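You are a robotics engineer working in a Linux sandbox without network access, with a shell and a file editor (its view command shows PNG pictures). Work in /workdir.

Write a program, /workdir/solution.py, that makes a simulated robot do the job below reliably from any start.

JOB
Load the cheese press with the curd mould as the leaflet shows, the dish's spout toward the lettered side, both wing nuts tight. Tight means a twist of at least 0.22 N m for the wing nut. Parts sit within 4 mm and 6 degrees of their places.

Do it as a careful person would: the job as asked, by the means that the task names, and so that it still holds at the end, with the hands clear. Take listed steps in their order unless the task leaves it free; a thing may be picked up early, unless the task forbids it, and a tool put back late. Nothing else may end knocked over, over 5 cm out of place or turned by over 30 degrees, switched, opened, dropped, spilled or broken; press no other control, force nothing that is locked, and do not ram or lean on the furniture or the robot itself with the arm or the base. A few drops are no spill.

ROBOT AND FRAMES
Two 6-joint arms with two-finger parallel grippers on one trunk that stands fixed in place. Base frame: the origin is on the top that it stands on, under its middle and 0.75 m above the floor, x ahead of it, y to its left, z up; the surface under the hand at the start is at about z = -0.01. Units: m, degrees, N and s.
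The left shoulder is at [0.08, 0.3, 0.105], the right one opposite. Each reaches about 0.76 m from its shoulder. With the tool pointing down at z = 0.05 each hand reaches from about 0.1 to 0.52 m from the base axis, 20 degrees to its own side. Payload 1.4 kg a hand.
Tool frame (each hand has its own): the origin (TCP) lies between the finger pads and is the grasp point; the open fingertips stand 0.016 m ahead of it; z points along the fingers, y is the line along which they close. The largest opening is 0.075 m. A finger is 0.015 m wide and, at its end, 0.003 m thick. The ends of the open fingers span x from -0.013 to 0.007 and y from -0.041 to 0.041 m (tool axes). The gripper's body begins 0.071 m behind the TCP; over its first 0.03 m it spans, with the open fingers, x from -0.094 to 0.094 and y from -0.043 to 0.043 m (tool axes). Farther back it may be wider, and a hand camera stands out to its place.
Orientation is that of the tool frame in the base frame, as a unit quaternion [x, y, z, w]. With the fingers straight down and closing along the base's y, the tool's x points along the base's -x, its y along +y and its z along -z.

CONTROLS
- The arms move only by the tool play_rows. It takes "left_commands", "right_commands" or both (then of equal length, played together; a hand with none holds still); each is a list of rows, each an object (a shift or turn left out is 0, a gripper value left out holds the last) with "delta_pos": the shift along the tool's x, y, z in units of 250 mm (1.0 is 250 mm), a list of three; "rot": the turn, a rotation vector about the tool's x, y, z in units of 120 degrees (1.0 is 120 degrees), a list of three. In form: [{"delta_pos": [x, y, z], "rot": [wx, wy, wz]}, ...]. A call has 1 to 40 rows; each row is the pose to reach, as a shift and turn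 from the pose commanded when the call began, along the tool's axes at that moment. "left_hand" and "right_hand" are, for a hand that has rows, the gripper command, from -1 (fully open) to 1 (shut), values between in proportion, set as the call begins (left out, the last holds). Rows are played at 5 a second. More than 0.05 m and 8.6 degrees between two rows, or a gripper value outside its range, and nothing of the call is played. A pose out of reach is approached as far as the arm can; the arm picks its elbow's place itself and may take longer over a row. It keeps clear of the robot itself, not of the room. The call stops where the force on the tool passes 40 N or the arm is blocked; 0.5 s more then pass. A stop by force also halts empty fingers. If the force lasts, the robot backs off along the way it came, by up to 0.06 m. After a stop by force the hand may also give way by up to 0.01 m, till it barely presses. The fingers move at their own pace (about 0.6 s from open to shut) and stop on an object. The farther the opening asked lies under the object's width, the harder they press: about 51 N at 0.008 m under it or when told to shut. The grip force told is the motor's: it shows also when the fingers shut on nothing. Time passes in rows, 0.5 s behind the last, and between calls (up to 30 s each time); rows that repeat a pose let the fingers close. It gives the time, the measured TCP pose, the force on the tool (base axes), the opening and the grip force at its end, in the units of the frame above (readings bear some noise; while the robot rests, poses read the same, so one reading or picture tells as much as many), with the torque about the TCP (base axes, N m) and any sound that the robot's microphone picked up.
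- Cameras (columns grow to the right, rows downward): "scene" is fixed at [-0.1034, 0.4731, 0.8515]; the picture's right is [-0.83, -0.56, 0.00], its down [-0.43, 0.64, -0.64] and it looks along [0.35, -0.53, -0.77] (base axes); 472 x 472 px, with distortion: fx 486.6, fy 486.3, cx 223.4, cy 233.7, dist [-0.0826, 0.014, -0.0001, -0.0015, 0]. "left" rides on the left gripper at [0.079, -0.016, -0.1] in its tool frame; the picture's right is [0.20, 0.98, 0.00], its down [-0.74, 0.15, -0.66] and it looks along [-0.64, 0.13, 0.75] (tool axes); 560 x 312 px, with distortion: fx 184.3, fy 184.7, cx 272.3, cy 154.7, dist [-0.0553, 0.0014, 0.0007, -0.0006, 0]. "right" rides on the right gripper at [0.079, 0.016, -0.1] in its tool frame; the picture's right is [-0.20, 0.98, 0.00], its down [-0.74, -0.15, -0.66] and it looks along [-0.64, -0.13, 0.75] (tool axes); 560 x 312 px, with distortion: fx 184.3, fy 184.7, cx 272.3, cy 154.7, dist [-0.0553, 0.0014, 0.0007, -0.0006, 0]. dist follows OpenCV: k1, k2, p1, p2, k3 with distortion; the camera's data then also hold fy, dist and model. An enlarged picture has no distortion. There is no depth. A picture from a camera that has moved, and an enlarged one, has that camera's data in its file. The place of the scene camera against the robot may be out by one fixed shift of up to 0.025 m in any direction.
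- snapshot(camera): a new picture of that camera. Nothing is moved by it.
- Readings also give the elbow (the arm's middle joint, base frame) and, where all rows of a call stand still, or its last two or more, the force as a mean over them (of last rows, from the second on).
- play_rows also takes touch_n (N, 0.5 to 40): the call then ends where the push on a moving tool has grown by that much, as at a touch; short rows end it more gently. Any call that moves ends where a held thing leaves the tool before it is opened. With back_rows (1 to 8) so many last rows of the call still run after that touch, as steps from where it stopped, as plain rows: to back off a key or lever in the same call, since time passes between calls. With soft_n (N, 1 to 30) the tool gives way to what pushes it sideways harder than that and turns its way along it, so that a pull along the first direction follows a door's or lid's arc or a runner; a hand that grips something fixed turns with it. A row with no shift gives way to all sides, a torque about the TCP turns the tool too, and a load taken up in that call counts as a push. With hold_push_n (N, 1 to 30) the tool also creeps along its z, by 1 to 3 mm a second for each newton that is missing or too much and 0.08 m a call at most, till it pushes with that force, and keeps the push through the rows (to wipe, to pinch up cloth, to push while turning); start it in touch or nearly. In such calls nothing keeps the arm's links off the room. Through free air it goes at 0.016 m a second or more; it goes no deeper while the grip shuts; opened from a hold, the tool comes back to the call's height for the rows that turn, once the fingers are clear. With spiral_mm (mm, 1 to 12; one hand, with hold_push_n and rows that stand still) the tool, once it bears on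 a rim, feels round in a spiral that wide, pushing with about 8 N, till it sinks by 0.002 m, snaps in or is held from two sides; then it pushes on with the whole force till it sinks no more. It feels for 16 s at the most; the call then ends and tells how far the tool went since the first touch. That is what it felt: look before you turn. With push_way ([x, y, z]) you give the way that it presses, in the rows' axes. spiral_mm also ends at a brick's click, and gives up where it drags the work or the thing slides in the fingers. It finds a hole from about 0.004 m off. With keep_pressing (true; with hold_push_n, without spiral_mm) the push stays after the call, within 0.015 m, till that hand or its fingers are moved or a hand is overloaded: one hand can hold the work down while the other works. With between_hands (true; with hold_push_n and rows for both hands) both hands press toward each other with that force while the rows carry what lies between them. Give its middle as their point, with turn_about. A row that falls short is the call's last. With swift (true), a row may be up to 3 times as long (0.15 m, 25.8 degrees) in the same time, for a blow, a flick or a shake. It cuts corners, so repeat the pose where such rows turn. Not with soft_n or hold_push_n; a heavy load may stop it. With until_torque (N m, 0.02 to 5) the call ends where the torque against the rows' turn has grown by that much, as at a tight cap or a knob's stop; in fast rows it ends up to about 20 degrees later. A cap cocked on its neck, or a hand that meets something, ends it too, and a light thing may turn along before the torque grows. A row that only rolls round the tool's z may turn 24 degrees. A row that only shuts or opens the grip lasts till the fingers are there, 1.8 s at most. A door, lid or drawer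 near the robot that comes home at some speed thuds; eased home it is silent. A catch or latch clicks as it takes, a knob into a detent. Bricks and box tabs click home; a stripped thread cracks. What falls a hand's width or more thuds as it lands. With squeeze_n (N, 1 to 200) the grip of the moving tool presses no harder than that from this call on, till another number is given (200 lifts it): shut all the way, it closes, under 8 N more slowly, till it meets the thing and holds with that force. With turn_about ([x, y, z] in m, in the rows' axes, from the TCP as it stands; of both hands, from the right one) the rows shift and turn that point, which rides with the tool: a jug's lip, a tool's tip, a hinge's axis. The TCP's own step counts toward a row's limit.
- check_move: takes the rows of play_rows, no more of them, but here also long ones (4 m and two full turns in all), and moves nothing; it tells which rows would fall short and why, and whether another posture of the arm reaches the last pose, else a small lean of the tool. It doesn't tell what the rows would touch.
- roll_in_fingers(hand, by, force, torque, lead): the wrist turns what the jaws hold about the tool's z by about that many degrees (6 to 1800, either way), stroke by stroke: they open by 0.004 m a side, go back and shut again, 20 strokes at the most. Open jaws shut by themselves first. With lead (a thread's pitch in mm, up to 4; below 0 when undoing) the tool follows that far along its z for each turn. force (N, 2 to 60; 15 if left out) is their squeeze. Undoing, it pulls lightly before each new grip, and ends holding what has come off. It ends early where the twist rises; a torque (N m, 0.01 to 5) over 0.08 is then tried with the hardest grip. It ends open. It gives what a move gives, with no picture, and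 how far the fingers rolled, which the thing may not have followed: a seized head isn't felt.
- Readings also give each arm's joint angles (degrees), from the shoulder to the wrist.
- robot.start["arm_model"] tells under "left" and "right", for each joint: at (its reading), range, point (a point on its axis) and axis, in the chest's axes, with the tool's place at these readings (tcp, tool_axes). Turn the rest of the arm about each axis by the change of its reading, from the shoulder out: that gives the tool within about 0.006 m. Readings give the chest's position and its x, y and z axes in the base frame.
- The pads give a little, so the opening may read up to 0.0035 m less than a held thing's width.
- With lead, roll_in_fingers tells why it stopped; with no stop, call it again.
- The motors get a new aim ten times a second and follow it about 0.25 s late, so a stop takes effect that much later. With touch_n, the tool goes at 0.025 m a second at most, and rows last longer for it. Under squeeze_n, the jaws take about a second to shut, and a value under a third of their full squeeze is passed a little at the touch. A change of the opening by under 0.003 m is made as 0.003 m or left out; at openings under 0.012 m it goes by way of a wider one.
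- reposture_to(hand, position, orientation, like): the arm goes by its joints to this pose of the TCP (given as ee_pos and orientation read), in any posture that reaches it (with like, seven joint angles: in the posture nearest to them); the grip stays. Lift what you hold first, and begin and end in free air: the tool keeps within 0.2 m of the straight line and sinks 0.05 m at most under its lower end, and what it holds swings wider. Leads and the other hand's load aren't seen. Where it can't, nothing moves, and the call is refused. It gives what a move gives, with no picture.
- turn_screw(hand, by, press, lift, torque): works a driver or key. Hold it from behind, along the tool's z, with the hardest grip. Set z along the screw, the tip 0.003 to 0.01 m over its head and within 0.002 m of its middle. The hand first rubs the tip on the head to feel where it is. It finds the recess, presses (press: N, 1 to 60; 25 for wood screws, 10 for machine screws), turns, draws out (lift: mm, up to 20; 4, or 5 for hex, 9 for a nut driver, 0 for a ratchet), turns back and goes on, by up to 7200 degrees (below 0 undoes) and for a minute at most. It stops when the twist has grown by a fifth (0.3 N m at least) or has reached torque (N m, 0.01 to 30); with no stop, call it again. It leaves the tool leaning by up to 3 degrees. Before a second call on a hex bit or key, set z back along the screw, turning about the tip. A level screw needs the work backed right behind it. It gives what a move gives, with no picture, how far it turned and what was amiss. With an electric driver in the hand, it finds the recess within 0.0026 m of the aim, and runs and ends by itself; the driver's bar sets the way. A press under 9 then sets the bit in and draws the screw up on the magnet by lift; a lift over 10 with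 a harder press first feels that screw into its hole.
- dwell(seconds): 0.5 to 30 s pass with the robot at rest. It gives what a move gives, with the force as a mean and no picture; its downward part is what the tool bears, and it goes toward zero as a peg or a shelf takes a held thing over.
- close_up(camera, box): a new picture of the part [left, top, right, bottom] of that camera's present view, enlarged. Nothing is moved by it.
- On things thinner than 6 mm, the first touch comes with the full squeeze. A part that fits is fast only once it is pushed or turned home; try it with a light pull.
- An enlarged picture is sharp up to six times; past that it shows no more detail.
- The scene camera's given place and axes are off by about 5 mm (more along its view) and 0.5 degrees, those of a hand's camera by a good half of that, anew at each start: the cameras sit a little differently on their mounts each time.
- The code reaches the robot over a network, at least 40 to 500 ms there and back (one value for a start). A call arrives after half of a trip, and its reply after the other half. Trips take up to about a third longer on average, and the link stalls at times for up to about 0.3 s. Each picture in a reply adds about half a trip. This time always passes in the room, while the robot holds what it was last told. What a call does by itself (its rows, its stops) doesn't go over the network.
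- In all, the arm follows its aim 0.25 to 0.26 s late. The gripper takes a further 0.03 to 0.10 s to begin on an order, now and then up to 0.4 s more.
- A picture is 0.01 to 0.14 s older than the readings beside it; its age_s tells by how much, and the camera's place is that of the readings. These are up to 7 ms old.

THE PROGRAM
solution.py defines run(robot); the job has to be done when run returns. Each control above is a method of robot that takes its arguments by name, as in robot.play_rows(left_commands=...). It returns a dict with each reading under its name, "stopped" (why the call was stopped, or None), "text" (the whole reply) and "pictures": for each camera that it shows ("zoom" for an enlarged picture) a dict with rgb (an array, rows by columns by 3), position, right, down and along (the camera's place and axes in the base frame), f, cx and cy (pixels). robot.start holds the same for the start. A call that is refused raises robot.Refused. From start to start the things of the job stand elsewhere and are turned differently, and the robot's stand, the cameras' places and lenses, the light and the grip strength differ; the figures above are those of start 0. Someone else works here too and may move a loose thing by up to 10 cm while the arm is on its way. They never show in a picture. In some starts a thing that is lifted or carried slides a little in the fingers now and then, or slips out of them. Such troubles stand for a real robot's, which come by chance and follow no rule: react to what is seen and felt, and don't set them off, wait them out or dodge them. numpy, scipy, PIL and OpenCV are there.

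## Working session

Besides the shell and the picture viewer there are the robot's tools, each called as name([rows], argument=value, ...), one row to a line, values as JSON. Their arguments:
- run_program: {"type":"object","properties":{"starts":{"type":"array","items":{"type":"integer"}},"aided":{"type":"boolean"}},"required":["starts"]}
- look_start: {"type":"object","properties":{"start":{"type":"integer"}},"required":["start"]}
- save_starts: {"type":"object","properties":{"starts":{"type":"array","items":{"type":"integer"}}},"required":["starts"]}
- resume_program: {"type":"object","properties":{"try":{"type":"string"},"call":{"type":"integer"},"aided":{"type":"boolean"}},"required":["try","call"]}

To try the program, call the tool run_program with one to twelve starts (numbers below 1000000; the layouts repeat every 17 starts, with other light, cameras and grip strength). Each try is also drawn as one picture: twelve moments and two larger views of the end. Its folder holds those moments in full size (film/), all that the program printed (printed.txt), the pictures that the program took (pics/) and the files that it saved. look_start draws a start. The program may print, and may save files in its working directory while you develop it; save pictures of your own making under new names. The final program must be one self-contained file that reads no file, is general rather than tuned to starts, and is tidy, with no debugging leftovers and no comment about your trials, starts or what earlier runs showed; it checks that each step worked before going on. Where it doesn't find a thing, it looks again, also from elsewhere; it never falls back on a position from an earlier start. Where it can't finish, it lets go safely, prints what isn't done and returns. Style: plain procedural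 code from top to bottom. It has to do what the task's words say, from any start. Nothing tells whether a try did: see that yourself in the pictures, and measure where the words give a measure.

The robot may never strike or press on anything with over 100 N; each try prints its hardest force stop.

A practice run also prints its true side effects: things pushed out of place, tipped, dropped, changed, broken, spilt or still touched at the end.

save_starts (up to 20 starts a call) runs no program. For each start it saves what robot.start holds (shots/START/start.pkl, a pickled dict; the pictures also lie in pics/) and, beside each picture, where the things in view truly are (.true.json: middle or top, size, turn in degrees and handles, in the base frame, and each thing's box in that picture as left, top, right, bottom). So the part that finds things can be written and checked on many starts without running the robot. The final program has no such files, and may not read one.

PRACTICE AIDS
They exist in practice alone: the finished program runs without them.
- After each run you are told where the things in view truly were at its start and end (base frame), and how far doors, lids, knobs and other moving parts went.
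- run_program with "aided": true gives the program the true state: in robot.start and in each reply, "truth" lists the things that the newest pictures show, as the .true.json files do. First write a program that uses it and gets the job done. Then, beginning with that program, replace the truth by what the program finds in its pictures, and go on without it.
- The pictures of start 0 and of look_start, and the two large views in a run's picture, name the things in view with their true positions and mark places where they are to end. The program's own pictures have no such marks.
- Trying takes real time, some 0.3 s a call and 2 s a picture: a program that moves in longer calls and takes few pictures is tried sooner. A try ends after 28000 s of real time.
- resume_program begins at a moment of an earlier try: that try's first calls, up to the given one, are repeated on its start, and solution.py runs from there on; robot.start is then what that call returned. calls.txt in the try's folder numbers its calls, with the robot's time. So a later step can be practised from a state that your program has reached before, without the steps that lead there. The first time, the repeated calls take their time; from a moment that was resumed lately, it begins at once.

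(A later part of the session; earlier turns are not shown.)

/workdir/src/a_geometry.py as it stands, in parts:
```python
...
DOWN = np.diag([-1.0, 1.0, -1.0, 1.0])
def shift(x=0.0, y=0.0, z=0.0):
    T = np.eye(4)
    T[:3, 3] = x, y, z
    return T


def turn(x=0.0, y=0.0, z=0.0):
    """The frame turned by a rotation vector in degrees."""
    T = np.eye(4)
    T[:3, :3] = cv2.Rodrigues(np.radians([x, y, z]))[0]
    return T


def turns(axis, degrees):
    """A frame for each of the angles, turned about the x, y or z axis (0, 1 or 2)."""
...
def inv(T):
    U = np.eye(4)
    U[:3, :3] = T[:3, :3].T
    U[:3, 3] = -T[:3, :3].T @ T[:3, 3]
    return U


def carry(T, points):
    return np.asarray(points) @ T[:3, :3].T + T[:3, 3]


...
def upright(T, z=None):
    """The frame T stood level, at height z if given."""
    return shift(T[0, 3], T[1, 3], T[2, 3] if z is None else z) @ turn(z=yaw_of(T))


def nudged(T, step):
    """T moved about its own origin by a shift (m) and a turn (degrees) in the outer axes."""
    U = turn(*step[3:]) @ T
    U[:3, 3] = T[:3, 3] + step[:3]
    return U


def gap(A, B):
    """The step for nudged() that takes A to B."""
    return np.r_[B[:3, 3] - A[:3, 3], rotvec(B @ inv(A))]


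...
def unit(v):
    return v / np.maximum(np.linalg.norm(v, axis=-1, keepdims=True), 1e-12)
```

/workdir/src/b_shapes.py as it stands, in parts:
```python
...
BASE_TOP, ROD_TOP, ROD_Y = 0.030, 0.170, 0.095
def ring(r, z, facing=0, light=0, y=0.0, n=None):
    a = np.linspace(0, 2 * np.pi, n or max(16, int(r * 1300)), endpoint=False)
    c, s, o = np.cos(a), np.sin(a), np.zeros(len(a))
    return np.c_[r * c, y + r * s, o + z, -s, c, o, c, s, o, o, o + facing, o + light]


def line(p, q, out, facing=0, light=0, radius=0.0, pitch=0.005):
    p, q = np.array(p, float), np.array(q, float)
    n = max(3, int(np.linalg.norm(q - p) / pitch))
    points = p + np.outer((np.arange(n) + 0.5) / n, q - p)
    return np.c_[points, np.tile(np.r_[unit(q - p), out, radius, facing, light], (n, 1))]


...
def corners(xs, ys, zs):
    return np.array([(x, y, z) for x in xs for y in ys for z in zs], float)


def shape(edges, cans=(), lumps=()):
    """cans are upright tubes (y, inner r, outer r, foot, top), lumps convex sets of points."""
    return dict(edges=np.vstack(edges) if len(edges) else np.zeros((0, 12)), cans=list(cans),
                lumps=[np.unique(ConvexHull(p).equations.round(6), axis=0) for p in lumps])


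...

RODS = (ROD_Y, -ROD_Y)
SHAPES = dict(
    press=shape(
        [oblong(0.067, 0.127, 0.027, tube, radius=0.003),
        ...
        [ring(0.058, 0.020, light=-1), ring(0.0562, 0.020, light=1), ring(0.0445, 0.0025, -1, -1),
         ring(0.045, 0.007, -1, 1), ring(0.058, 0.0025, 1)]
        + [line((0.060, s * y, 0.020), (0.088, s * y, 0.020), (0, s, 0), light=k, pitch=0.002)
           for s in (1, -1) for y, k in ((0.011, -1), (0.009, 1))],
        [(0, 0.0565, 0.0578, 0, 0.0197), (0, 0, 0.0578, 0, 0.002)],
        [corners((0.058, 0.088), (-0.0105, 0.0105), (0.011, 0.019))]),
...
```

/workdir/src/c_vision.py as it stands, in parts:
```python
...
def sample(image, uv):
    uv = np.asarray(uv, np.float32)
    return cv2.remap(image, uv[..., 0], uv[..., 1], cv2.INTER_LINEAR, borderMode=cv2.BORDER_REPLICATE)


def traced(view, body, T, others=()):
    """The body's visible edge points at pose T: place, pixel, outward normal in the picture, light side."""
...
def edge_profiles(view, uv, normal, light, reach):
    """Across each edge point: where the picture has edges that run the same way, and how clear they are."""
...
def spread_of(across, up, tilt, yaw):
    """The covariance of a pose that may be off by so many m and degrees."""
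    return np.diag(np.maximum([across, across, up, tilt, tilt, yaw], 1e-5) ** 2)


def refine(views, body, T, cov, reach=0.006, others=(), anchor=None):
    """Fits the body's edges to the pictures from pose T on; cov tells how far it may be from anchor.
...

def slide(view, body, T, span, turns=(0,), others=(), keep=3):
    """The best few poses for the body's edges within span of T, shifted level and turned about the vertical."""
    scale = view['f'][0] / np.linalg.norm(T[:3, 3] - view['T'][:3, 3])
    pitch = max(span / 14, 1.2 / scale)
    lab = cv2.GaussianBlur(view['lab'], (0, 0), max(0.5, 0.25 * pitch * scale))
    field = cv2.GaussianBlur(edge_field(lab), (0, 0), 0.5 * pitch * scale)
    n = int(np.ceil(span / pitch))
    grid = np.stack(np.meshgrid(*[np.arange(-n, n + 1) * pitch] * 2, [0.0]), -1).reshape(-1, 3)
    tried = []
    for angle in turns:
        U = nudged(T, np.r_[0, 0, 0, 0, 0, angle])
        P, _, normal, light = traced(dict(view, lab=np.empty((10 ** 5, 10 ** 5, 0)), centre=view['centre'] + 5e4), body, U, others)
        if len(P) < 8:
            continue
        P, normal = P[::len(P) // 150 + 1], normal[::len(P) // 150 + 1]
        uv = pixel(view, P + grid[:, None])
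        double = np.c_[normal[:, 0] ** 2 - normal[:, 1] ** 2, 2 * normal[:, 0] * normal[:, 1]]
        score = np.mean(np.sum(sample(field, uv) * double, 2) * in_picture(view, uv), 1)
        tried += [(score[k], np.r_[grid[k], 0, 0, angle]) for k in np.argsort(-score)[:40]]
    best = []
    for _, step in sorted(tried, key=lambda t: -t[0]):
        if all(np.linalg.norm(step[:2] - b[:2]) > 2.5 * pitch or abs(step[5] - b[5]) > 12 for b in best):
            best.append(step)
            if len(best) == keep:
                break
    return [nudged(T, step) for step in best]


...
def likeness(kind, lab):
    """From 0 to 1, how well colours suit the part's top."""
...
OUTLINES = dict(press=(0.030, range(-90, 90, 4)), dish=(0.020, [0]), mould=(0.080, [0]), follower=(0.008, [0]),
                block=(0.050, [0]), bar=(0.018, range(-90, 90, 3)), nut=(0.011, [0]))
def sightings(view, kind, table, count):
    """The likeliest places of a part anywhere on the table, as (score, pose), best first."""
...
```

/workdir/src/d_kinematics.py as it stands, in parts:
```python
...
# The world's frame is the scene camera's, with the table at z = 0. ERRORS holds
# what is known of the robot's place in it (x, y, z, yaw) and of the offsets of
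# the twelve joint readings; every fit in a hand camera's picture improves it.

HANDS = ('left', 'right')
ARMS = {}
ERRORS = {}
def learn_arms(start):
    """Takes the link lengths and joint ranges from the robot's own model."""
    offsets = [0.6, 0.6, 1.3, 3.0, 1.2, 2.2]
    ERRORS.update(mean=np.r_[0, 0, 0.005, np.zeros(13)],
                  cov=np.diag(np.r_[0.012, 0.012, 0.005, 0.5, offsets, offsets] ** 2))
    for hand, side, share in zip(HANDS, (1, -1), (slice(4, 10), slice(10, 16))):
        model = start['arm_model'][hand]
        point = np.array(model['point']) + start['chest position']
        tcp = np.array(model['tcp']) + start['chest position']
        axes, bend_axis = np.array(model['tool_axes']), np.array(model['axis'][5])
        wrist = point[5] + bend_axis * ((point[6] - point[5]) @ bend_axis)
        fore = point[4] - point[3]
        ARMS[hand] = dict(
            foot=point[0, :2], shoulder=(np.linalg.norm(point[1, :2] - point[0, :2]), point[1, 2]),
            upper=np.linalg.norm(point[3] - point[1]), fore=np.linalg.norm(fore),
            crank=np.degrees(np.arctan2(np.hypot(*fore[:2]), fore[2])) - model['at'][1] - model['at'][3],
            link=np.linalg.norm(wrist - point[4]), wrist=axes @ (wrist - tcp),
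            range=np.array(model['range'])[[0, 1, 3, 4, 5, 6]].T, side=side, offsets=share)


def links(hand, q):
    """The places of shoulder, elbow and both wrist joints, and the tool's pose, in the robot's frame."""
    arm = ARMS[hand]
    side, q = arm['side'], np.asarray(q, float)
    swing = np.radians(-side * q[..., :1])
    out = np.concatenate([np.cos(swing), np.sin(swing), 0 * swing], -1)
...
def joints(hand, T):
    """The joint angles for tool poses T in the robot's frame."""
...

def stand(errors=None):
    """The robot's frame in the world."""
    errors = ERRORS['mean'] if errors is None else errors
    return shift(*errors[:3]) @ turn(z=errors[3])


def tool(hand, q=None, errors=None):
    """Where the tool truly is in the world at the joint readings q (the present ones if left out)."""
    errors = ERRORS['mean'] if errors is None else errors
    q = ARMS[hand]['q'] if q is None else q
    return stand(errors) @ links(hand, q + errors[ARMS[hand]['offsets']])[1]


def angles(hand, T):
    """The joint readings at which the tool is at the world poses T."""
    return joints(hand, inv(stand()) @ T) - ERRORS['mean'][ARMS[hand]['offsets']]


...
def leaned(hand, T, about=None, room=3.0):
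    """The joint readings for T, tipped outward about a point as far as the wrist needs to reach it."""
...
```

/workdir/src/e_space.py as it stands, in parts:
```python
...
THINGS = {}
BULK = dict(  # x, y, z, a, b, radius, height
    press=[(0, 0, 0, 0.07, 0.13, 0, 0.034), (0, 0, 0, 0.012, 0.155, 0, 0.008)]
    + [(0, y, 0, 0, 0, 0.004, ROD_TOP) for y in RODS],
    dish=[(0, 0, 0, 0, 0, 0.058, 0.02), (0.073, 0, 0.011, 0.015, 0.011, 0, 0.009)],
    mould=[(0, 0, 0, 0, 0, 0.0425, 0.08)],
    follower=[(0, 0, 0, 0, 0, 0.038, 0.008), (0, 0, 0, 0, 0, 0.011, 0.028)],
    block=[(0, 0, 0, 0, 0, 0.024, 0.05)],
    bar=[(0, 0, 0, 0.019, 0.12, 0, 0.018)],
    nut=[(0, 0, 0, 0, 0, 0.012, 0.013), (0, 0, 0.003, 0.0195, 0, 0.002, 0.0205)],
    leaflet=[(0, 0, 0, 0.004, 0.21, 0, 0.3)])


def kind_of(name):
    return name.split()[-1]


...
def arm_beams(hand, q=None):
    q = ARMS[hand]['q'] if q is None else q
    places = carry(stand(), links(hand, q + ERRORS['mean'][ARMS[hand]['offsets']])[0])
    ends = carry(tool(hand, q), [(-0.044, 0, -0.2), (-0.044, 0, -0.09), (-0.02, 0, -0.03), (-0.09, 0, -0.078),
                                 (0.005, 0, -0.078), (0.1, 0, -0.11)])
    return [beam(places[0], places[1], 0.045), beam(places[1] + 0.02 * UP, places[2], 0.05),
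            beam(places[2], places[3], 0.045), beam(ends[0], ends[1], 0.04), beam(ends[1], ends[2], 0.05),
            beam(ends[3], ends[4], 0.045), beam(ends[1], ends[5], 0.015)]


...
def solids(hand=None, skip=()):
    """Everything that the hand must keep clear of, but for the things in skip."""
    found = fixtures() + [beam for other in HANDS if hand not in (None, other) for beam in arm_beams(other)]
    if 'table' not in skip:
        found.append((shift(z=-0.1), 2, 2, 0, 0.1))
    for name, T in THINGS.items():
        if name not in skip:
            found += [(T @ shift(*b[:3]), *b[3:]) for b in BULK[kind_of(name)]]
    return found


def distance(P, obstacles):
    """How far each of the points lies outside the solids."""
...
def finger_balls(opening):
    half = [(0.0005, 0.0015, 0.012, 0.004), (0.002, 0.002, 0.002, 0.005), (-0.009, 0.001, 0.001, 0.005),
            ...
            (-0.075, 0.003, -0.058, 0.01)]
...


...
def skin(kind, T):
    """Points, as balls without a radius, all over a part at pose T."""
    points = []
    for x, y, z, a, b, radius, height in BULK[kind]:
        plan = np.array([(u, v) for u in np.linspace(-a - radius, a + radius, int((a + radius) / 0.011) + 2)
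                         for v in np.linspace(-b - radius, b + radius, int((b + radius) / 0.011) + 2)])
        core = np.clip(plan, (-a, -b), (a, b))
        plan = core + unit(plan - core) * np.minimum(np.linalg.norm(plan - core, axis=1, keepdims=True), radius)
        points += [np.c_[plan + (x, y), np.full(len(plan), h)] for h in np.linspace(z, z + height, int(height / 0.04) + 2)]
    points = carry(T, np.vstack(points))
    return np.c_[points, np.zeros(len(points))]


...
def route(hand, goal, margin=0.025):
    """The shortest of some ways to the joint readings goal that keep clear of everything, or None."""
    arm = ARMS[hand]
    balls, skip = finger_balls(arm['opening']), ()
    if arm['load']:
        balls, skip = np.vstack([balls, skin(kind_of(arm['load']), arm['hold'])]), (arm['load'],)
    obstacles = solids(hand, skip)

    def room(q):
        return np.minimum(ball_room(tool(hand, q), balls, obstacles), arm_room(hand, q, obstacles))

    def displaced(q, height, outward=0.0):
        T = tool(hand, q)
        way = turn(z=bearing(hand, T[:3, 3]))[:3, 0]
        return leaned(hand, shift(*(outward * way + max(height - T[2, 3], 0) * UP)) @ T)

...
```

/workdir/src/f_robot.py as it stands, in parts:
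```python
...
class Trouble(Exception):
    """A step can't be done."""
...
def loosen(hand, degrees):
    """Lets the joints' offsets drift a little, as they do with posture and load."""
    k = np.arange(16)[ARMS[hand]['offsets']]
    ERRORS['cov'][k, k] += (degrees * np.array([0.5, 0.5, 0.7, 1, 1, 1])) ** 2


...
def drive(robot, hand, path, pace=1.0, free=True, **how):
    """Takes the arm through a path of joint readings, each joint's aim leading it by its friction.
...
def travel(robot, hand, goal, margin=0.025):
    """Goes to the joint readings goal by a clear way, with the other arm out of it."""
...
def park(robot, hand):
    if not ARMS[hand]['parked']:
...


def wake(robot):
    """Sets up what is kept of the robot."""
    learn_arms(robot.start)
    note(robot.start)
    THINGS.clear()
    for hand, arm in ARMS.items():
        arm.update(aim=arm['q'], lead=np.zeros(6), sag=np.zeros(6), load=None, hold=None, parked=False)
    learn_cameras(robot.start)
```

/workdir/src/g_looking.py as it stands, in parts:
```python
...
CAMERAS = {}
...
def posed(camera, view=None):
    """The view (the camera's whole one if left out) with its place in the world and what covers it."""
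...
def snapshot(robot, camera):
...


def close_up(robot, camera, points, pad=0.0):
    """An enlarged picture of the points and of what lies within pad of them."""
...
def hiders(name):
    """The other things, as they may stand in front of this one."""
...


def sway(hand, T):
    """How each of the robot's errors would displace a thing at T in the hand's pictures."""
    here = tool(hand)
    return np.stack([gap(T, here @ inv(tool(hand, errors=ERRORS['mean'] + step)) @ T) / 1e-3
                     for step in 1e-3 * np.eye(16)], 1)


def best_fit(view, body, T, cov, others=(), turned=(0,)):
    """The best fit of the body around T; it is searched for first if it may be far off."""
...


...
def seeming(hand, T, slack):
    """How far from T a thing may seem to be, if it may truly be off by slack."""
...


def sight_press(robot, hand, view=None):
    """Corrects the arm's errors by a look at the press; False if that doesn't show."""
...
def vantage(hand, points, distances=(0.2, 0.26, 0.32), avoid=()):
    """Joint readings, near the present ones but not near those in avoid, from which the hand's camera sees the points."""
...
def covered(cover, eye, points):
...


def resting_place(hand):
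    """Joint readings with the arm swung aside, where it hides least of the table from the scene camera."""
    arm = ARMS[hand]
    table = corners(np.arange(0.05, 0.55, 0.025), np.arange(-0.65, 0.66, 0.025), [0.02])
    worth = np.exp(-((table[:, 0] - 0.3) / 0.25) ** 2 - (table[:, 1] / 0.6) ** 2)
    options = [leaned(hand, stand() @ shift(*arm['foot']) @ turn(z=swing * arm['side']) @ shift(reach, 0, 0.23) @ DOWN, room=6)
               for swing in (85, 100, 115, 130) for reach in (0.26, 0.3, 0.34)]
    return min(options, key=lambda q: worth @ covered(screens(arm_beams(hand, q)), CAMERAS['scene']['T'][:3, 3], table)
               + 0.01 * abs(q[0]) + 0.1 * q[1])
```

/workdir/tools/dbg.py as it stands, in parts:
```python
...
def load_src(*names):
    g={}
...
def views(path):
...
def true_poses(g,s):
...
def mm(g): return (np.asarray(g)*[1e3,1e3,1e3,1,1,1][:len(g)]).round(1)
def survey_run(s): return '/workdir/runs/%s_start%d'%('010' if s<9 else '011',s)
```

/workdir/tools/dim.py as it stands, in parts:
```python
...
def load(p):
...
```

```bash
cd /workdir && cat > /tmp/t.py <<'E'
import sys;sys.path.insert(0,'/workdir/tools')
from dbg import *
g=load_src();globals().update(g)
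from scipy.optimize import least_squares
O=pickle.load(open('/tmp/off.pkl','rb'));learn_arms(pickle.load(open('shots/0/start.pkl','rb')))
np.set_printoptions(precision=1,suppress=True,linewidth=200,floatmode='fixed',sign=' ')
W=np.array([1e3,1e3,1e3,3,3,3])
def model(h,q,x):
    T=links(h,q+x[:6])[1]@nudged(np.eye(4),x[6:12]*[1e-3,1e-3,1e-3,1,1,1])
    return nudged(T,x[12:18]*[1e-3,1e-3,1e-3,1,1,1])
for name,sig in dict(joints=[3]*6+[0]*6+[2,2,1,0,0,0],tool=[0]*6+[8]*3+[3]*3+[2,2,1,0,0,0],world=[0]*12+[8]*3+[3]*3,joints_mount=[3]*6+[3]*3+[.3]*3+[2,2,1,0,0,0],joints_tool=[3]*6+[8]*3+[3]*3+[2,2,1,0,0,0],joints_world=[3]*6+[0]*6+[8]*3+[0]*3,jw_rot=[3]*6+[0]*6+[8]*3+[3]*3,tw=[0]*6+[3]*6+[8]*3+[3]*3,all=[3]*6+[3]*6+[8]*3+[3]*3).items():
    sig=np.array(sig,float);k=sig>0;E=[];X=[]
    for s in range(17):
        for h in HANDS:
            o=[x for x in O if x[:2]==(s,h)]
            if not o: continue
            def full(p): x=np.zeros(18);x[k]=p;return x
            def res(p): return np.concatenate([gap(model(h,a[2],full(p)),nudged(links(h,a[2])[1],a[4]))*W for a in o]+[p/sig[k]])
            r=least_squares(res,np.zeros(k.sum()));E.append(r.fun[:6*len(o)].reshape(-1,6)/W*[1e3,1e3,1e3,1,1,1]);X.append(full(r.x))
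    print(name.ljust(13),np.sqrt((np.vstack(E)**2).mean(0)).round(2).tolist(),'sd',np.std(X,0)[k])
    if name in('joints_world','all'): 
        for x in X[:6]+X[-6:]: print('     ',x[k])
E
python3 /tmp/t.py
```

```text
joints        [1.03, 1.14, 1.13, 0.39, 0.39, 0.26] sd [ 0.9  0.6  0.6  2.1  1.6  2.5  7.0  2.9  0.5]
tool          [1.45, 1.35, 2.89, 2.16, 2.19, 0.44] sd [ 1.7  2.2  5.2  0.7  0.8  2.6  4.0  8.0  1.5]
world         [3.42, 3.1, 2.57, 1.14, 0.9, 0.37] sd [ 5.2  7.9  3.2  2.4  2.0  2.2]
joints_mount  [0.8, 0.89, 1.16, 0.33, 0.33, 0.25] sd [ 1.0  0.7  0.8  2.6  1.6  2.5  0.6  1.0  2.9  0.2  0.2  0.0  5.6  2.8  0.4]
joints_tool   [0.8, 0.9, 1.18, 0.33, 0.33, 0.24] sd [ 1.0  0.8  1.2  2.9  1.6  1.3  1.0  1.0  4.4  0.2  0.2  1.2  5.2  2.7  0.4]
joints_world  [0.95, 0.8, 1.09, 0.34, 0.34, 0.23] sd [  0.6   0.6   1.1   2.3   1.6   2.4  10.1   4.0   3.6]
      [  0.9  -0.2  -0.3  -3.5   4.1  -3.3 -21.4  -1.1   0.3]
      [-0.8  0.3  0.9  2.6  0.5  1.5  7.7  2.6  2.1]
      [-1.2  0.0 -1.8  0.7 -1.9  3.8 -6.3  4.8 -4.4]
      [ -0.6   0.4   0.5  -3.2  -0.8  -2.0 -15.1  -3.1   6.8]
      [ 0.0  0.3  0.1 -0.0  1.1 -2.9 -3.7  0.6  0.5]
      [-0.2 -1.0 -0.2  3.3 -0.3  0.9 11.2 -5.5 -4.7]
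      [  0.9  -0.1   0.0  -6.0   3.6   5.9 -28.5   3.0   2.4]
      [ 0.0  0.1  1.0 -1.1  0.5 -0.9 -3.4  2.1  4.0]
      [ 0.2  0.2  2.2  3.0  2.0  0.5 16.5 -4.5  7.3]
      [-0.9  0.7 -0.4  1.8 -0.1  2.9 -1.2 -3.3  0.1]
      [ 0.9  0.2  0.9  1.5  3.4 -2.4  6.1 -6.4  2.3]
      [ -0.3   0.3  -0.4  -0.4   2.4   3.0 -10.2   0.2  -0.4]
jw_rot        [0.75, 0.65, 0.75, 0.3, 0.27, 0.22] sd [ 0.9  0.6  1.1  2.0  1.5  2.4  9.3  4.0  3.5  0.6  0.3  0.8]
tw            [1.2, 1.09, 2.87, 0.53, 0.57, 0.31] sd [ 1.2  2.2  7.3  0.3  0.7  2.8  3.9  8.7  4.2  2.3  2.1  1.8]
all           [0.63, 0.53, 0.69, 0.21, 0.19, 0.23] sd [ 0.8  0.6  1.0  1.8  1.5  1.5  0.7  0.9  1.3  0.3  0.3  1.1  8.8  4.0  3.7  0.6  0.4  0.8]
      [  1.2  -0.1  -1.3  -2.3   3.8  -2.0  -0.4   0.5  -1.7  -0.1  -0.2   1.7 -18.4  -1.0  -4.3  -0.2  -0.5   0.8]
      [-0.5  1.2  0.5  3.0  0.7  0.7  0.1  0.5  1.3  0.1 -0.6  0.4  8.0  1.5  5.8  0.9 -0.3 -0.6]
      [-1.4  0.1 -1.0  0.2 -1.8  2.6  0.6 -1.9 -1.7  0.1  0.3 -1.1 -5.5  4.1 -2.5  0.0 -0.5 -0.1]
      [ -0.7   0.7  -0.4  -2.1  -0.9  -1.3  -0.4  -0.6  -1.4  -0.5  -0.4   1.7 -14.3  -4.3   3.5  -0.4  -0.6   0.9]
      [ 0.1  0.2  0.3 -0.3  0.4 -1.2  1.0 -1.2 -0.1 -0.1  0.2 -0.3 -2.4 -1.1 -0.0 -0.9 -1.3  0.9]
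      [-0.6 -0.9 -0.2  2.9 -0.4  0.6  0.9  0.1  0.9  0.1  0.1  0.5  9.9 -4.1 -3.4 -0.0  0.2  0.7]
      [  1.5  -0.8  -2.1  -3.5   3.3   3.9  -0.7  -3.3  -2.0  -0.3   0.1  -1.4 -22.8   3.6 -11.7   0.3  -0.2   1.2]
      [-0.4  0.1  0.8 -0.8 -0.2 -0.2  0.8 -0.3 -1.9  0.0 -0.0 -0.0 -3.5  3.2  1.5 -0.6 -0.9  0.9]
      [-0.2 -0.1  1.9  2.9  1.8  0.6  0.4 -0.8  0.6  0.0  0.6 -0.0 14.6 -5.1  4.7  0.6  0.3 -0.6]
      [-0.9  0.3  0.2  1.4 -0.8  2.1  0.8  1.0 -1.8 -0.1 -0.1  1.3  1.0 -3.4 -0.8 -0.6 -0.8  0.4]
      [ 0.5  0.3  0.6  1.6  2.7 -1.2 -0.5  0.1  1.6  0.0  0.3  1.1  5.0 -6.2  3.3  0.6 -0.7 -0.4]
      [-0.4 -0.2 -1.0  0.3  1.8  2.2 -0.3  1.0 -0.7  0.1  0.2  1.4 -8.8  1.0 -5.8 -0.8 -0.6  0.6]
```

```bash
cd /workdir && python3 - <<'E'
s=open('/tmp/t.py').read()
s=s[:s.index('for name,sig')]+'''
sig=np.array([3]*6+[0]*6+[20]*3+[0]*3,float);k=sig>0;X=[];Pd=[]
for s in range(17):
    for h in HANDS:
        o=[x for x in O if x[:2]==(s,h)]
        if not o: continue
        def full(p): x=np.zeros(18);x[k]=p;return x
        def res(p): return np.concatenate([gap(model(h,a[2],full(p)),nudged(links(h,a[2])[1],a[4]))*W for a in o]+[p/sig[k]])
        x=least_squares(res,np.zeros(k.sum())).x;X.append(x)
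        row=[]
        for p in((.4,.3,.12),(.3,.3,.05),(.35,.15,.1),(.45,.3,.05)):
            q=joints(h,shift(p[0],p[1]*ARMS[h]['side'],p[2])@DOWN);row.append(x[6:]+1e3*(links(h,q+x[:6])[1]-links(h,q)[1])[:3,3])
        Pd.append(row)
print(np.std(X,0));print(np.sqrt((np.array(Pd)**2).mean(0)))
'''
open('/tmp/t2.py','w').write(s)
E
python3 /tmp/t2.py
```

```text
[  0.6   0.6   1.2   2.4   1.6   2.4  10.4   4.2   4.3]
[[ 6.1  4.3  1.6]
 [ 7.5  4.2  1.6]
 [ 4.5  6.6  1.7]
 [ 6.6  4.5  1.8]]
```

```bash
cd /workdir && python3 - <<'E'
import re
def sub(p,*pairs):
    s=open(p).read()
    for a,b in pairs:
        assert a in s,(p,a)
        s=s.replace(a,b)
    open(p,'w').write(s)
sub('src/d_kinematics.py',
('''# what is known of the robot's place in it (x, y, z, yaw) and of the offsets of
# the twelve joint readings; every fit in a hand camera's picture improves it.''',
'''# what is known of the robot's place in it, and for each arm of the shift and the
# joint offsets in its readings; every fit in a hand camera's picture improves it.'''),
('''    offsets = [0.6, 0.6, 1.3, 3.0, 1.2, 2.2]
    ERRORS.update(mean=np.r_[0, 0, 0.005, np.zeros(13)],
                  cov=np.diag(np.r_[0.012, 0.012, 0.005, 0.5, offsets, offsets] ** 2))
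    for hand, side, share in zip(HANDS, (1, -1), (slice(4, 10), slice(10, 16))):
''','''    of_arm = [0.005, 0.005, 0.003, 0.8, 0.7, 1.3, 2.6, 1.7, 2.5]
    causes = np.diag(np.r_[0.014, 0.014, 0.004, of_arm, of_arm])
    for hand, side, first in zip(HANDS, (1, -1), (3, 12)):
'''),
('''side=side, offsets=share)
''','''side=side,
            shift=slice(first, first + 3), offsets=slice(first + 3, first + 9))
        # Straight ahead of the shoulder, the readings place the fingertips well in spite of the offsets.
        arm, ahead = ARMS[hand], joints(hand, shift(0.38, 0.3 * side, 0.1) @ DOWN)
        levers = links(hand, ahead + np.eye(6))[1][:, :3, 3] - links(hand, ahead)[1][:3, 3]
        causes[arm['shift']] -= levers.T @ causes[arm['offsets']]
    ERRORS.update(mean=np.r_[0, 0, 0.005, np.zeros(18)], cov=causes @ causes.T)
'''),
('''def stand(errors=None):
    """The robot's frame in the world."""
    errors = ERRORS['mean'] if errors is None else errors
    return shift(*errors[:3]) @ turn(z=errors[3])
''','''def stand(hand=None, errors=None):
    """The robot's frame in the world, or that of an arm's readings."""
    errors = ERRORS['mean'] if errors is None else errors
    return shift(*errors[:3] + (errors[ARMS[hand]['shift']] if hand else 0))
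'''),
('stand(errors) @ links','stand(hand, errors) @ links'),('inv(stand()) @ T','inv(stand(hand)) @ T'))
sub('src/f_robot.py',("np.arange(16)[","np.arange(21)["))
sub('src/g_looking.py',("np.eye(16)","np.eye(21)"),
("+ 0.01 * abs(q[0]) + 0.1 * q[1])","+ 0.01 * abs(q[0]))"))
s=open('src/e_space.py').read()
a=s.index('BULK = dict(');b=s.index('def kind_of')
s=s[:a]+'''BULK = dict(
    press=[(shift(), 0.07, 0.13, 0, 0.034), (shift(), 0.012, 0.155, 0, 0.008)]
    + [(shift(y=y), 0, 0, 0.004, ROD_TOP) for y in RODS],
    dish=[(shift(), 0, 0, 0.058, 0.02), (shift(0.073, 0, 0.011), 0.015, 0.011, 0, 0.009)],
    mould=[(shift(), 0, 0, 0.0425, 0.08)],
    follower=[(shift(), 0, 0, 0.038, 0.008), (shift(), 0, 0, 0.011, 0.028)],
    block=[(shift(), 0, 0, 0.024, 0.05)],
    bar=[(shift(), 0.019, 0.12, 0, 0.018)],
    nut=[(shift(), 0, 0, 0.012, 0.013), (shift(z=0.003), 0.0195, 0, 0.002, 0.0205)],
    leaflet=[(BOARD @ shift(0.03), 0.035, 0.215, 0, 0.3), (shift(0.095), 0.1, 0.215, 0, 0.01)])
CLUTTER = (shift(), 2, 2, 0, 0.08)  # as high as any loose part, wherever it may have been put


'''+s[b:]
s=s.replace("found += [(T @ shift(*b[:3]), *b[3:]) for b in BULK[kind_of(name)]]","found += [(T @ frame, *sizes) for frame, *sizes in BULK[kind_of(name)]]")
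s=s.replace("for x, y, z, a, b, radius, height in BULK[kind]:","for frame, a, b, radius, height in BULK[kind]:")
s=s.replace("points += [np.c_[plan + (x, y), np.full(len(plan), h)] for h in np.linspace(z, z + height, int(height / 0.04) + 2)]","points += [carry(frame, np.c_[plan, np.full(len(plan), z)]) for z in np.linspace(0, height, int(height / 0.04) + 2)]")
s=s.replace("carry(stand(), links(","carry(stand(hand), links(")
s=s.replace('''    balls, skip = finger_balls(arm['opening']), ()
    if arm['load']:
        balls, skip = np.vstack([balls, skin(kind_of(arm['load']), arm['hold'])]), (arm['load'],)
    obstacles = solids(hand, skip)
''','''    balls, obstacles = finger_balls(arm['opening']), solids(hand, [arm['load']])
    if arm['load']:
        balls = np.vstack([balls, skin(kind_of(arm['load']), arm['hold'])])
    else:
        obstacles.append(CLUTTER)
''')
open('src/e_space.py','w').write(s)
s=open('src/b_shapes.py').read()
s=s.replace('''RODS = (ROD_Y, -ROD_Y)
SHAPES = dict(
''','''def board_edges():
    corner = carry(BOARD, [(0, -0.21, 0), (0, -0.21, 0.297), (0, 0.21, 0.297), (0, 0.21, 0)])
    return [line(p, q, unit(p + q - 2 * corner.mean(0)), pitch=0.008) for p, q in zip(corner, np.roll(corner, 1, 0))]


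RODS = (ROD_Y, -ROD_Y)
BOARD = shift(z=0.008) @ turn(y=30.5)
SPOUT = [line((0.060, s * y, 0.020), (0.088, s * y, 0.020), (0, s, 0), light=k, pitch=0.002)
         for s in (1, -1) for y, k in ((0.011, -1), (0.009, 1))]
SHAPES = dict(
    leaflet=shape(board_edges(), [], [carry(BOARD, corners((0.001, 0.01), (-0.21, 0.21), (0, 0.297)))]),
''').replace('''         ring(0.045, 0.007, -1, 1), ring(0.058, 0.0025, 1)]
        + [line((0.060, s * y, 0.020), (0.088, s * y, 0.020), (0, s, 0), light=k, pitch=0.002)
           for s in (1, -1) for y, k in ((0.011, -1), (0.009, 1))],
''','''         ring(0.045, 0.007, -1, 1), ring(0.058, 0.0025, 1)] + SPOUT,
''')
open('src/b_shapes.py','w').write(s)
sub('src/c_vision.py',('''def slide(view''','''def agreement(view, body, T, others=(), within=0.001):
    """The share of the body's edges that the picture shows within so much of pose T."""
    _, uv, normal, light = traced(view, body, T, others)
    if len(uv) < 4:
        return 0.0
    reach = max(1.2, within * view['f'][0] / np.linalg.norm(T[:3, 3] - view['T'][:3, 3]))
    where, clear = edge_profiles(view, uv, normal, light, 1.5 * reach)
    return float(np.sum(np.max(clear * np.exp(-0.5 * (where / reach) ** 2), 1)) / (len(uv) + 5))


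def slide(view'''))
E
cat > tools/sub.py <<'E'
def sub(p,*pairs):
    p='/workdir/'+p;s=open(p).read()
    for a,b in pairs:
        assert s.count(a)>=1,(p,a)
        s=s.replace(a,b)
    open(p,'w').write(s)
def cut(p,a,b,new):
    p='/workdir/'+p;s=open(p).read();i=s.index(a);j=s.index(b,i+1) if b else len(s)
    open(p,'w').write(s[:i]+new+s[j:])
E
cat > src/h_finding.py <<'E'
# ---------------------------------------------------------------- finding things

PARTS = ('dish', 'mould', 'follower', 'block', 'bar', 'first nut', 'second nut')
ROUND = ('mould', 'follower', 'block')
SURE = dict(dish=0.4, mould=0.5, follower=0.5, block=0.45, bar=0.68, nut=0.36)  # least share of edges found


def fit_part(view, name, T, cov, anew=False):
    """Fits a part near T. With anew, its turn is searched for too, and a bar's place along its length."""
    kind, others = kind_of(name), hiders(name)
    body = SHAPES[kind]
    if not anew or kind in ROUND:
        return best_fit(view, body, T, cov, others)
    if kind == 'nut':
        return best_fit(view, body, T, cov, others, range(0, 180, 15))
    fit = best_fit(view, body, T, cov, others, (-3, 0, 3) if kind == 'bar' else (0,))[0]
    if kind == 'dish':
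        body, steps = dict(body, edges=np.vstack(SPOUT)), turns(2, np.arange(0, 360, 1.5))
    else:
        body = dict(body, edges=body['edges'][np.abs(body['edges'][:, 3]) > 0.5])
        steps = [shift(y=y) for y in np.arange(-0.1, 0.1, 0.0015)]
    step = max(steps, key=lambda step: agreement(view, body, fit @ step, others))
    return refine([view], SHAPES[kind], fit @ step, cov, 0.003, others, T @ step)


def convincing(view, name, T, share, ease_by=0.0):
    """Whether enough of the part's edges show, were found and have its colour."""
    kind = kind_of(name)
    _, uv, normal, _ = traced(view, SHAPES[kind], T, hiders(name))
    if len(uv) < 0.15 * len(SHAPES[kind]['edges']) or share < SURE[kind] - ease_by:
        return False
    return likeness(kind, sample(view['lab'], (uv - 2 * normal)[None])).mean() > 0.35


def identify(robot, camera, name, T):
    """Looks closely at a place where the part seems to be; keeps its pose if it is there."""
    kind = kind_of(name)
    cov = spread_of(0.005, 0.003, 0.3, 0 if kind in ROUND else 90)
    if camera != 'scene':
        cov = seeming(camera, T, cov)
    view = close_up(robot, camera, skin(kind, T)[:, :3], 0.05 if kind == 'bar' else 0.03 if kind == 'dish' else 0.02)
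    fit, share, _ = fit_part(view, name, T, cov, anew=True)
    if convincing(view, name, fit, share):
        THINGS[name] = upright(fit, 0)


def seek(robot, camera, names):
    """Searches the camera's whole picture for those of the parts that aren't known."""
    view = snapshot(robot, camera)
    for name in names:
        if name in THINGS:
            continue
        kind, tried = kind_of(name), 0
        for _, T in sightings(view, kind, 0, 14):
            middle = carry(T, [(0, 0, OUTLINES[kind][0])])
            if name in THINGS or tried == 3:
                break
            if distance(middle, solids(skip=['table']))[0] > 0.005 and not covered(hiders(name), view['T'][:3, 3], middle)[0]:
                identify(robot, camera, name, T)
                tried += 1


def find_press(robot):
    """Finds the press, which sets the table's height in the scene camera's frame, and the leaflet behind it."""
    view = snapshot(robot, 'scene')
    for _, T in sightings(view, 'press', 0, 4):
        close = close_up(robot, 'scene', skin('press', T)[:, :3], 0.02)
        fit, share, _ = best_fit(close, SHAPES['press'], T, spread_of(0.008, 0.014, 0.3, 3), turned=(-2, 0, 2))
        if share > 0.45:
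            CAMERAS['scene']['T'] = shift(z=-fit[2, 3]) @ CAMERAS['scene']['T']
            THINGS['press'] = upright(fit, 0)
            find_leaflet(posed('scene', view))
            return True
    return False


def find_leaflet(view):
    body, behind = SHAPES['leaflet'], shift(0.24) @ THINGS['press']
    fits = [refine([view], body, seed, spread_of(0.02, 0.004, 1, 4), 0.02)
            for seed in slide(view, body, behind, 0.2, range(-20, 21, 4), keep=6)]
    fit, share, _ = max(fits, key=lambda fit: fit[1], default=(None, 0, None))
    if share > 0.5:
        THINGS['leaflet'] = upright(fit, 0)


def bearings_taken(robot, hand):
    """Has the hand look at the press once from above, so that it knows its own errors roughly."""
    tried = []
    while not ARMS[hand]['sighted'] and len(tried) < 3:
        tried.append(vantage(hand, skin('press', THINGS['press'])[:, :3], (0.26, 0.32, 0.4, 0.5), tried))
        travel(robot, hand, tried[-1])
        ARMS[hand]['sighted'] = sight_press(robot, hand)


def find(robot, names, near=None):
    """Finds the parts that aren't known: by the scene camera, then by the hands' cameras from place after place."""
    def missing():
        return [name for name in names if name not in THINGS]

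    if missing():
        seek(robot, 'scene', names)
    close = HANDS[int(CAMERAS['scene']['T'][1, 3] < 0)]
    stops = [(hand, np.array([x, y * ARMS[hand]['side'], 0]))
             for x, y in ((0.2, 0.12), (0.3, 0.4), (0.45, 0.12), (0.1, 0.55), (0.06, 0.12), (0.4, 0.62))
             for hand in sorted(HANDS, key=lambda hand: hand != close)]
    if near is not None:
        stops.insert(0, (HANDS[int(near[1] < 0)], np.r_[near[:2], 0]))
    for hand, spot in stops:
        if not missing():
            return
        bearings_taken(robot, hand)
        travel(robot, hand, vantage(hand, spot[None], (0.27, 0.32)))
        for camera in ('scene', hand):
            if missing():
                seek(robot, camera, names)
    if missing():
        raise Trouble(f'the {missing()[0]} is nowhere to be seen')


def survey(robot):
    """Lifts the arms out of the way and finds the press and all parts."""
    for hand, arm in ARMS.items():
        drive(robot, hand, [leaned(hand, shift(z=z) @ tool(hand)) for z in (0.03, 0.06, 0.09, 0.12)], 1.3)
    for hand, arm in ARMS.items():
        arm['rest'] = resting_place(hand)
        park(robot, hand)
    for hand in HANDS + (None,):
        if find_press(robot):
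            return find(robot, PARTS)
        if hand:
            travel(robot, hand, ARMS[hand]['rest'] * (0.2, 1, 1, 1, 1, 1))
    raise Trouble('the press is nowhere to be seen')


E
sed -i "s/load=None, hold=None, parked=False)/load=None, hold=None, parked=False, sighted=False)/" src/f_robot.py
cat > tools/ev_scene.py <<'E'
import sys;sys.path.insert(0,'/workdir/tools')
from dbg import *
g=load_src();globals().update(g)
from multiprocessing import Pool
def one(s):
    V=views(survey_run(s));TP=true_poses(g,s);out=[]
    THINGS.clear();THINGS['press']=V[-1]['things']['press']
    v=dict([d for d in V if d['tag']=='parked'][0]['view'],T=[x for x in V if x['tag']=='letters'][0]['view']['T'])
    find_leaflet(v);L=THINGS.get('leaflet');tl=[T for k,T in TP if k=='leaflet']
    txt='%d leaflet %s'%(s,None if L is None else mm(gap(tl[0]@turn(z=90)@shift(-.0965),L))[[0,1,5]] if tl else mm(L[:2,3]))
    for d in V:
        k=d['tag']
        if k not in SURE: continue
        T,sh,info=fit_part(d['view'],k,upright(d['T'],0),spread_of(.005,.003,.3,0 if k in ROUND else 90),True)
        kk,TT=min(TP,key=lambda t:np.linalg.norm(t[1][:2,3]-T[:2,3]));e=mm(gap(TT,T))
        if convincing(d['view'],k,T,sh):
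            if kk!=k or np.hypot(*e[:2])>45 or (k not in ROUND and abs((e[5]+(p:=180 if k=='dish' else 90))%(2*p)-p)>4): txt+=' WRONG %s %.2f %s %s'%(k,sh,kk,e)
            elif k not in txt or k=='nut': txt+=' %s %.2f'%(k,sh)
    return txt
if __name__=='__main__':
    for t in Pool(2).map(one,range(17)): print(t)
E
export OMP_NUM_THREADS=1 OPENBLAS_NUM_THREADS=1; time python3 tools/ev_scene.py
```

```text
0 leaflet [-14.4 -13.5   0.1] dish 0.60 mould 0.72 follower 0.74 block 0.65 bar 0.87 nut 0.58 nut 0.55
1 leaflet [-2.5 12.1  0.7] dish 0.57 mould 0.73 follower 0.75 block 0.76 bar 0.81 nut 0.60 nut 0.52
2 leaflet [-14.6  -0.9   0.1] dish 0.66 mould 0.77 follower 0.75 block 0.68 bar 0.84 nut 0.52 nut 0.52
3 leaflet [ 553.9 -327. ] dish 0.69 mould 0.68 follower 0.76 block 0.65 bar 0.87 nut 0.55 nut 0.57
4 leaflet [545.2 -92.3] dish 0.65 mould 0.76 follower 0.76 block 0.70 bar 0.84
5 leaflet [16.6 -8.9  0.1] dish 0.54 mould 0.71 follower 0.68 block 0.62 bar 0.88 nut 0.66 nut 0.62
6 leaflet [-14.1  -5.2   0.2] dish 0.57 mould 0.71 follower 0.75 block 0.67 bar 0.83 nut 0.46 nut 0.57
7 leaflet [-8.5 -8.9 -0.2] dish 0.58 mould 0.73 follower 0.71 block 0.76 bar 0.82 nut 0.56 nut 0.61
8 leaflet [-33.4  21.4   1.1] dish 0.67 mould 0.76 follower 0.79 bar 0.86 nut 0.59
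9 leaflet [10.1  3.   0. ] dish 0.69 mould 0.71 follower 0.74 block 0.72 bar 0.87 nut 0.59 nut 0.52
10 leaflet [ 7.  14.1  0.1] dish 0.61 mould 0.69 follower 0.73 block 0.75 bar 0.85 nut 0.62 nut 0.60
11 leaflet [-7.5 -2.  -0.4] dish 0.68 mould 0.78 follower 0.71 block 0.61 bar 0.80 nut 0.53
12 leaflet [-4.8 -0.5 -0.3] dish 0.70 mould 0.80 block 0.69 bar 0.78 nut 0.61
13 leaflet [-4.5  5.8 -0.3] dish 0.68 mould 0.74 follower 0.72 block 0.62 bar 0.86 nut 0.57 nut 0.44
14 leaflet [ 2.8 27.1  0. ] dish 0.65 mould 0.78 follower 0.74 block 0.70 bar 0.83 nut 0.53 nut 0.51
15 leaflet [-15.2   7.1   0. ] dish 0.66 mould 0.78 follower 0.73 block 0.62 bar 0.84 nut 0.60 nut 0.62
16 leaflet [5.3 0.7 0. ] dish 0.69 mould 0.72 follower 0.77 block 0.71 bar 0.87
real	0m41.843s
user	1m17.020s
sys	0m2.560s
```

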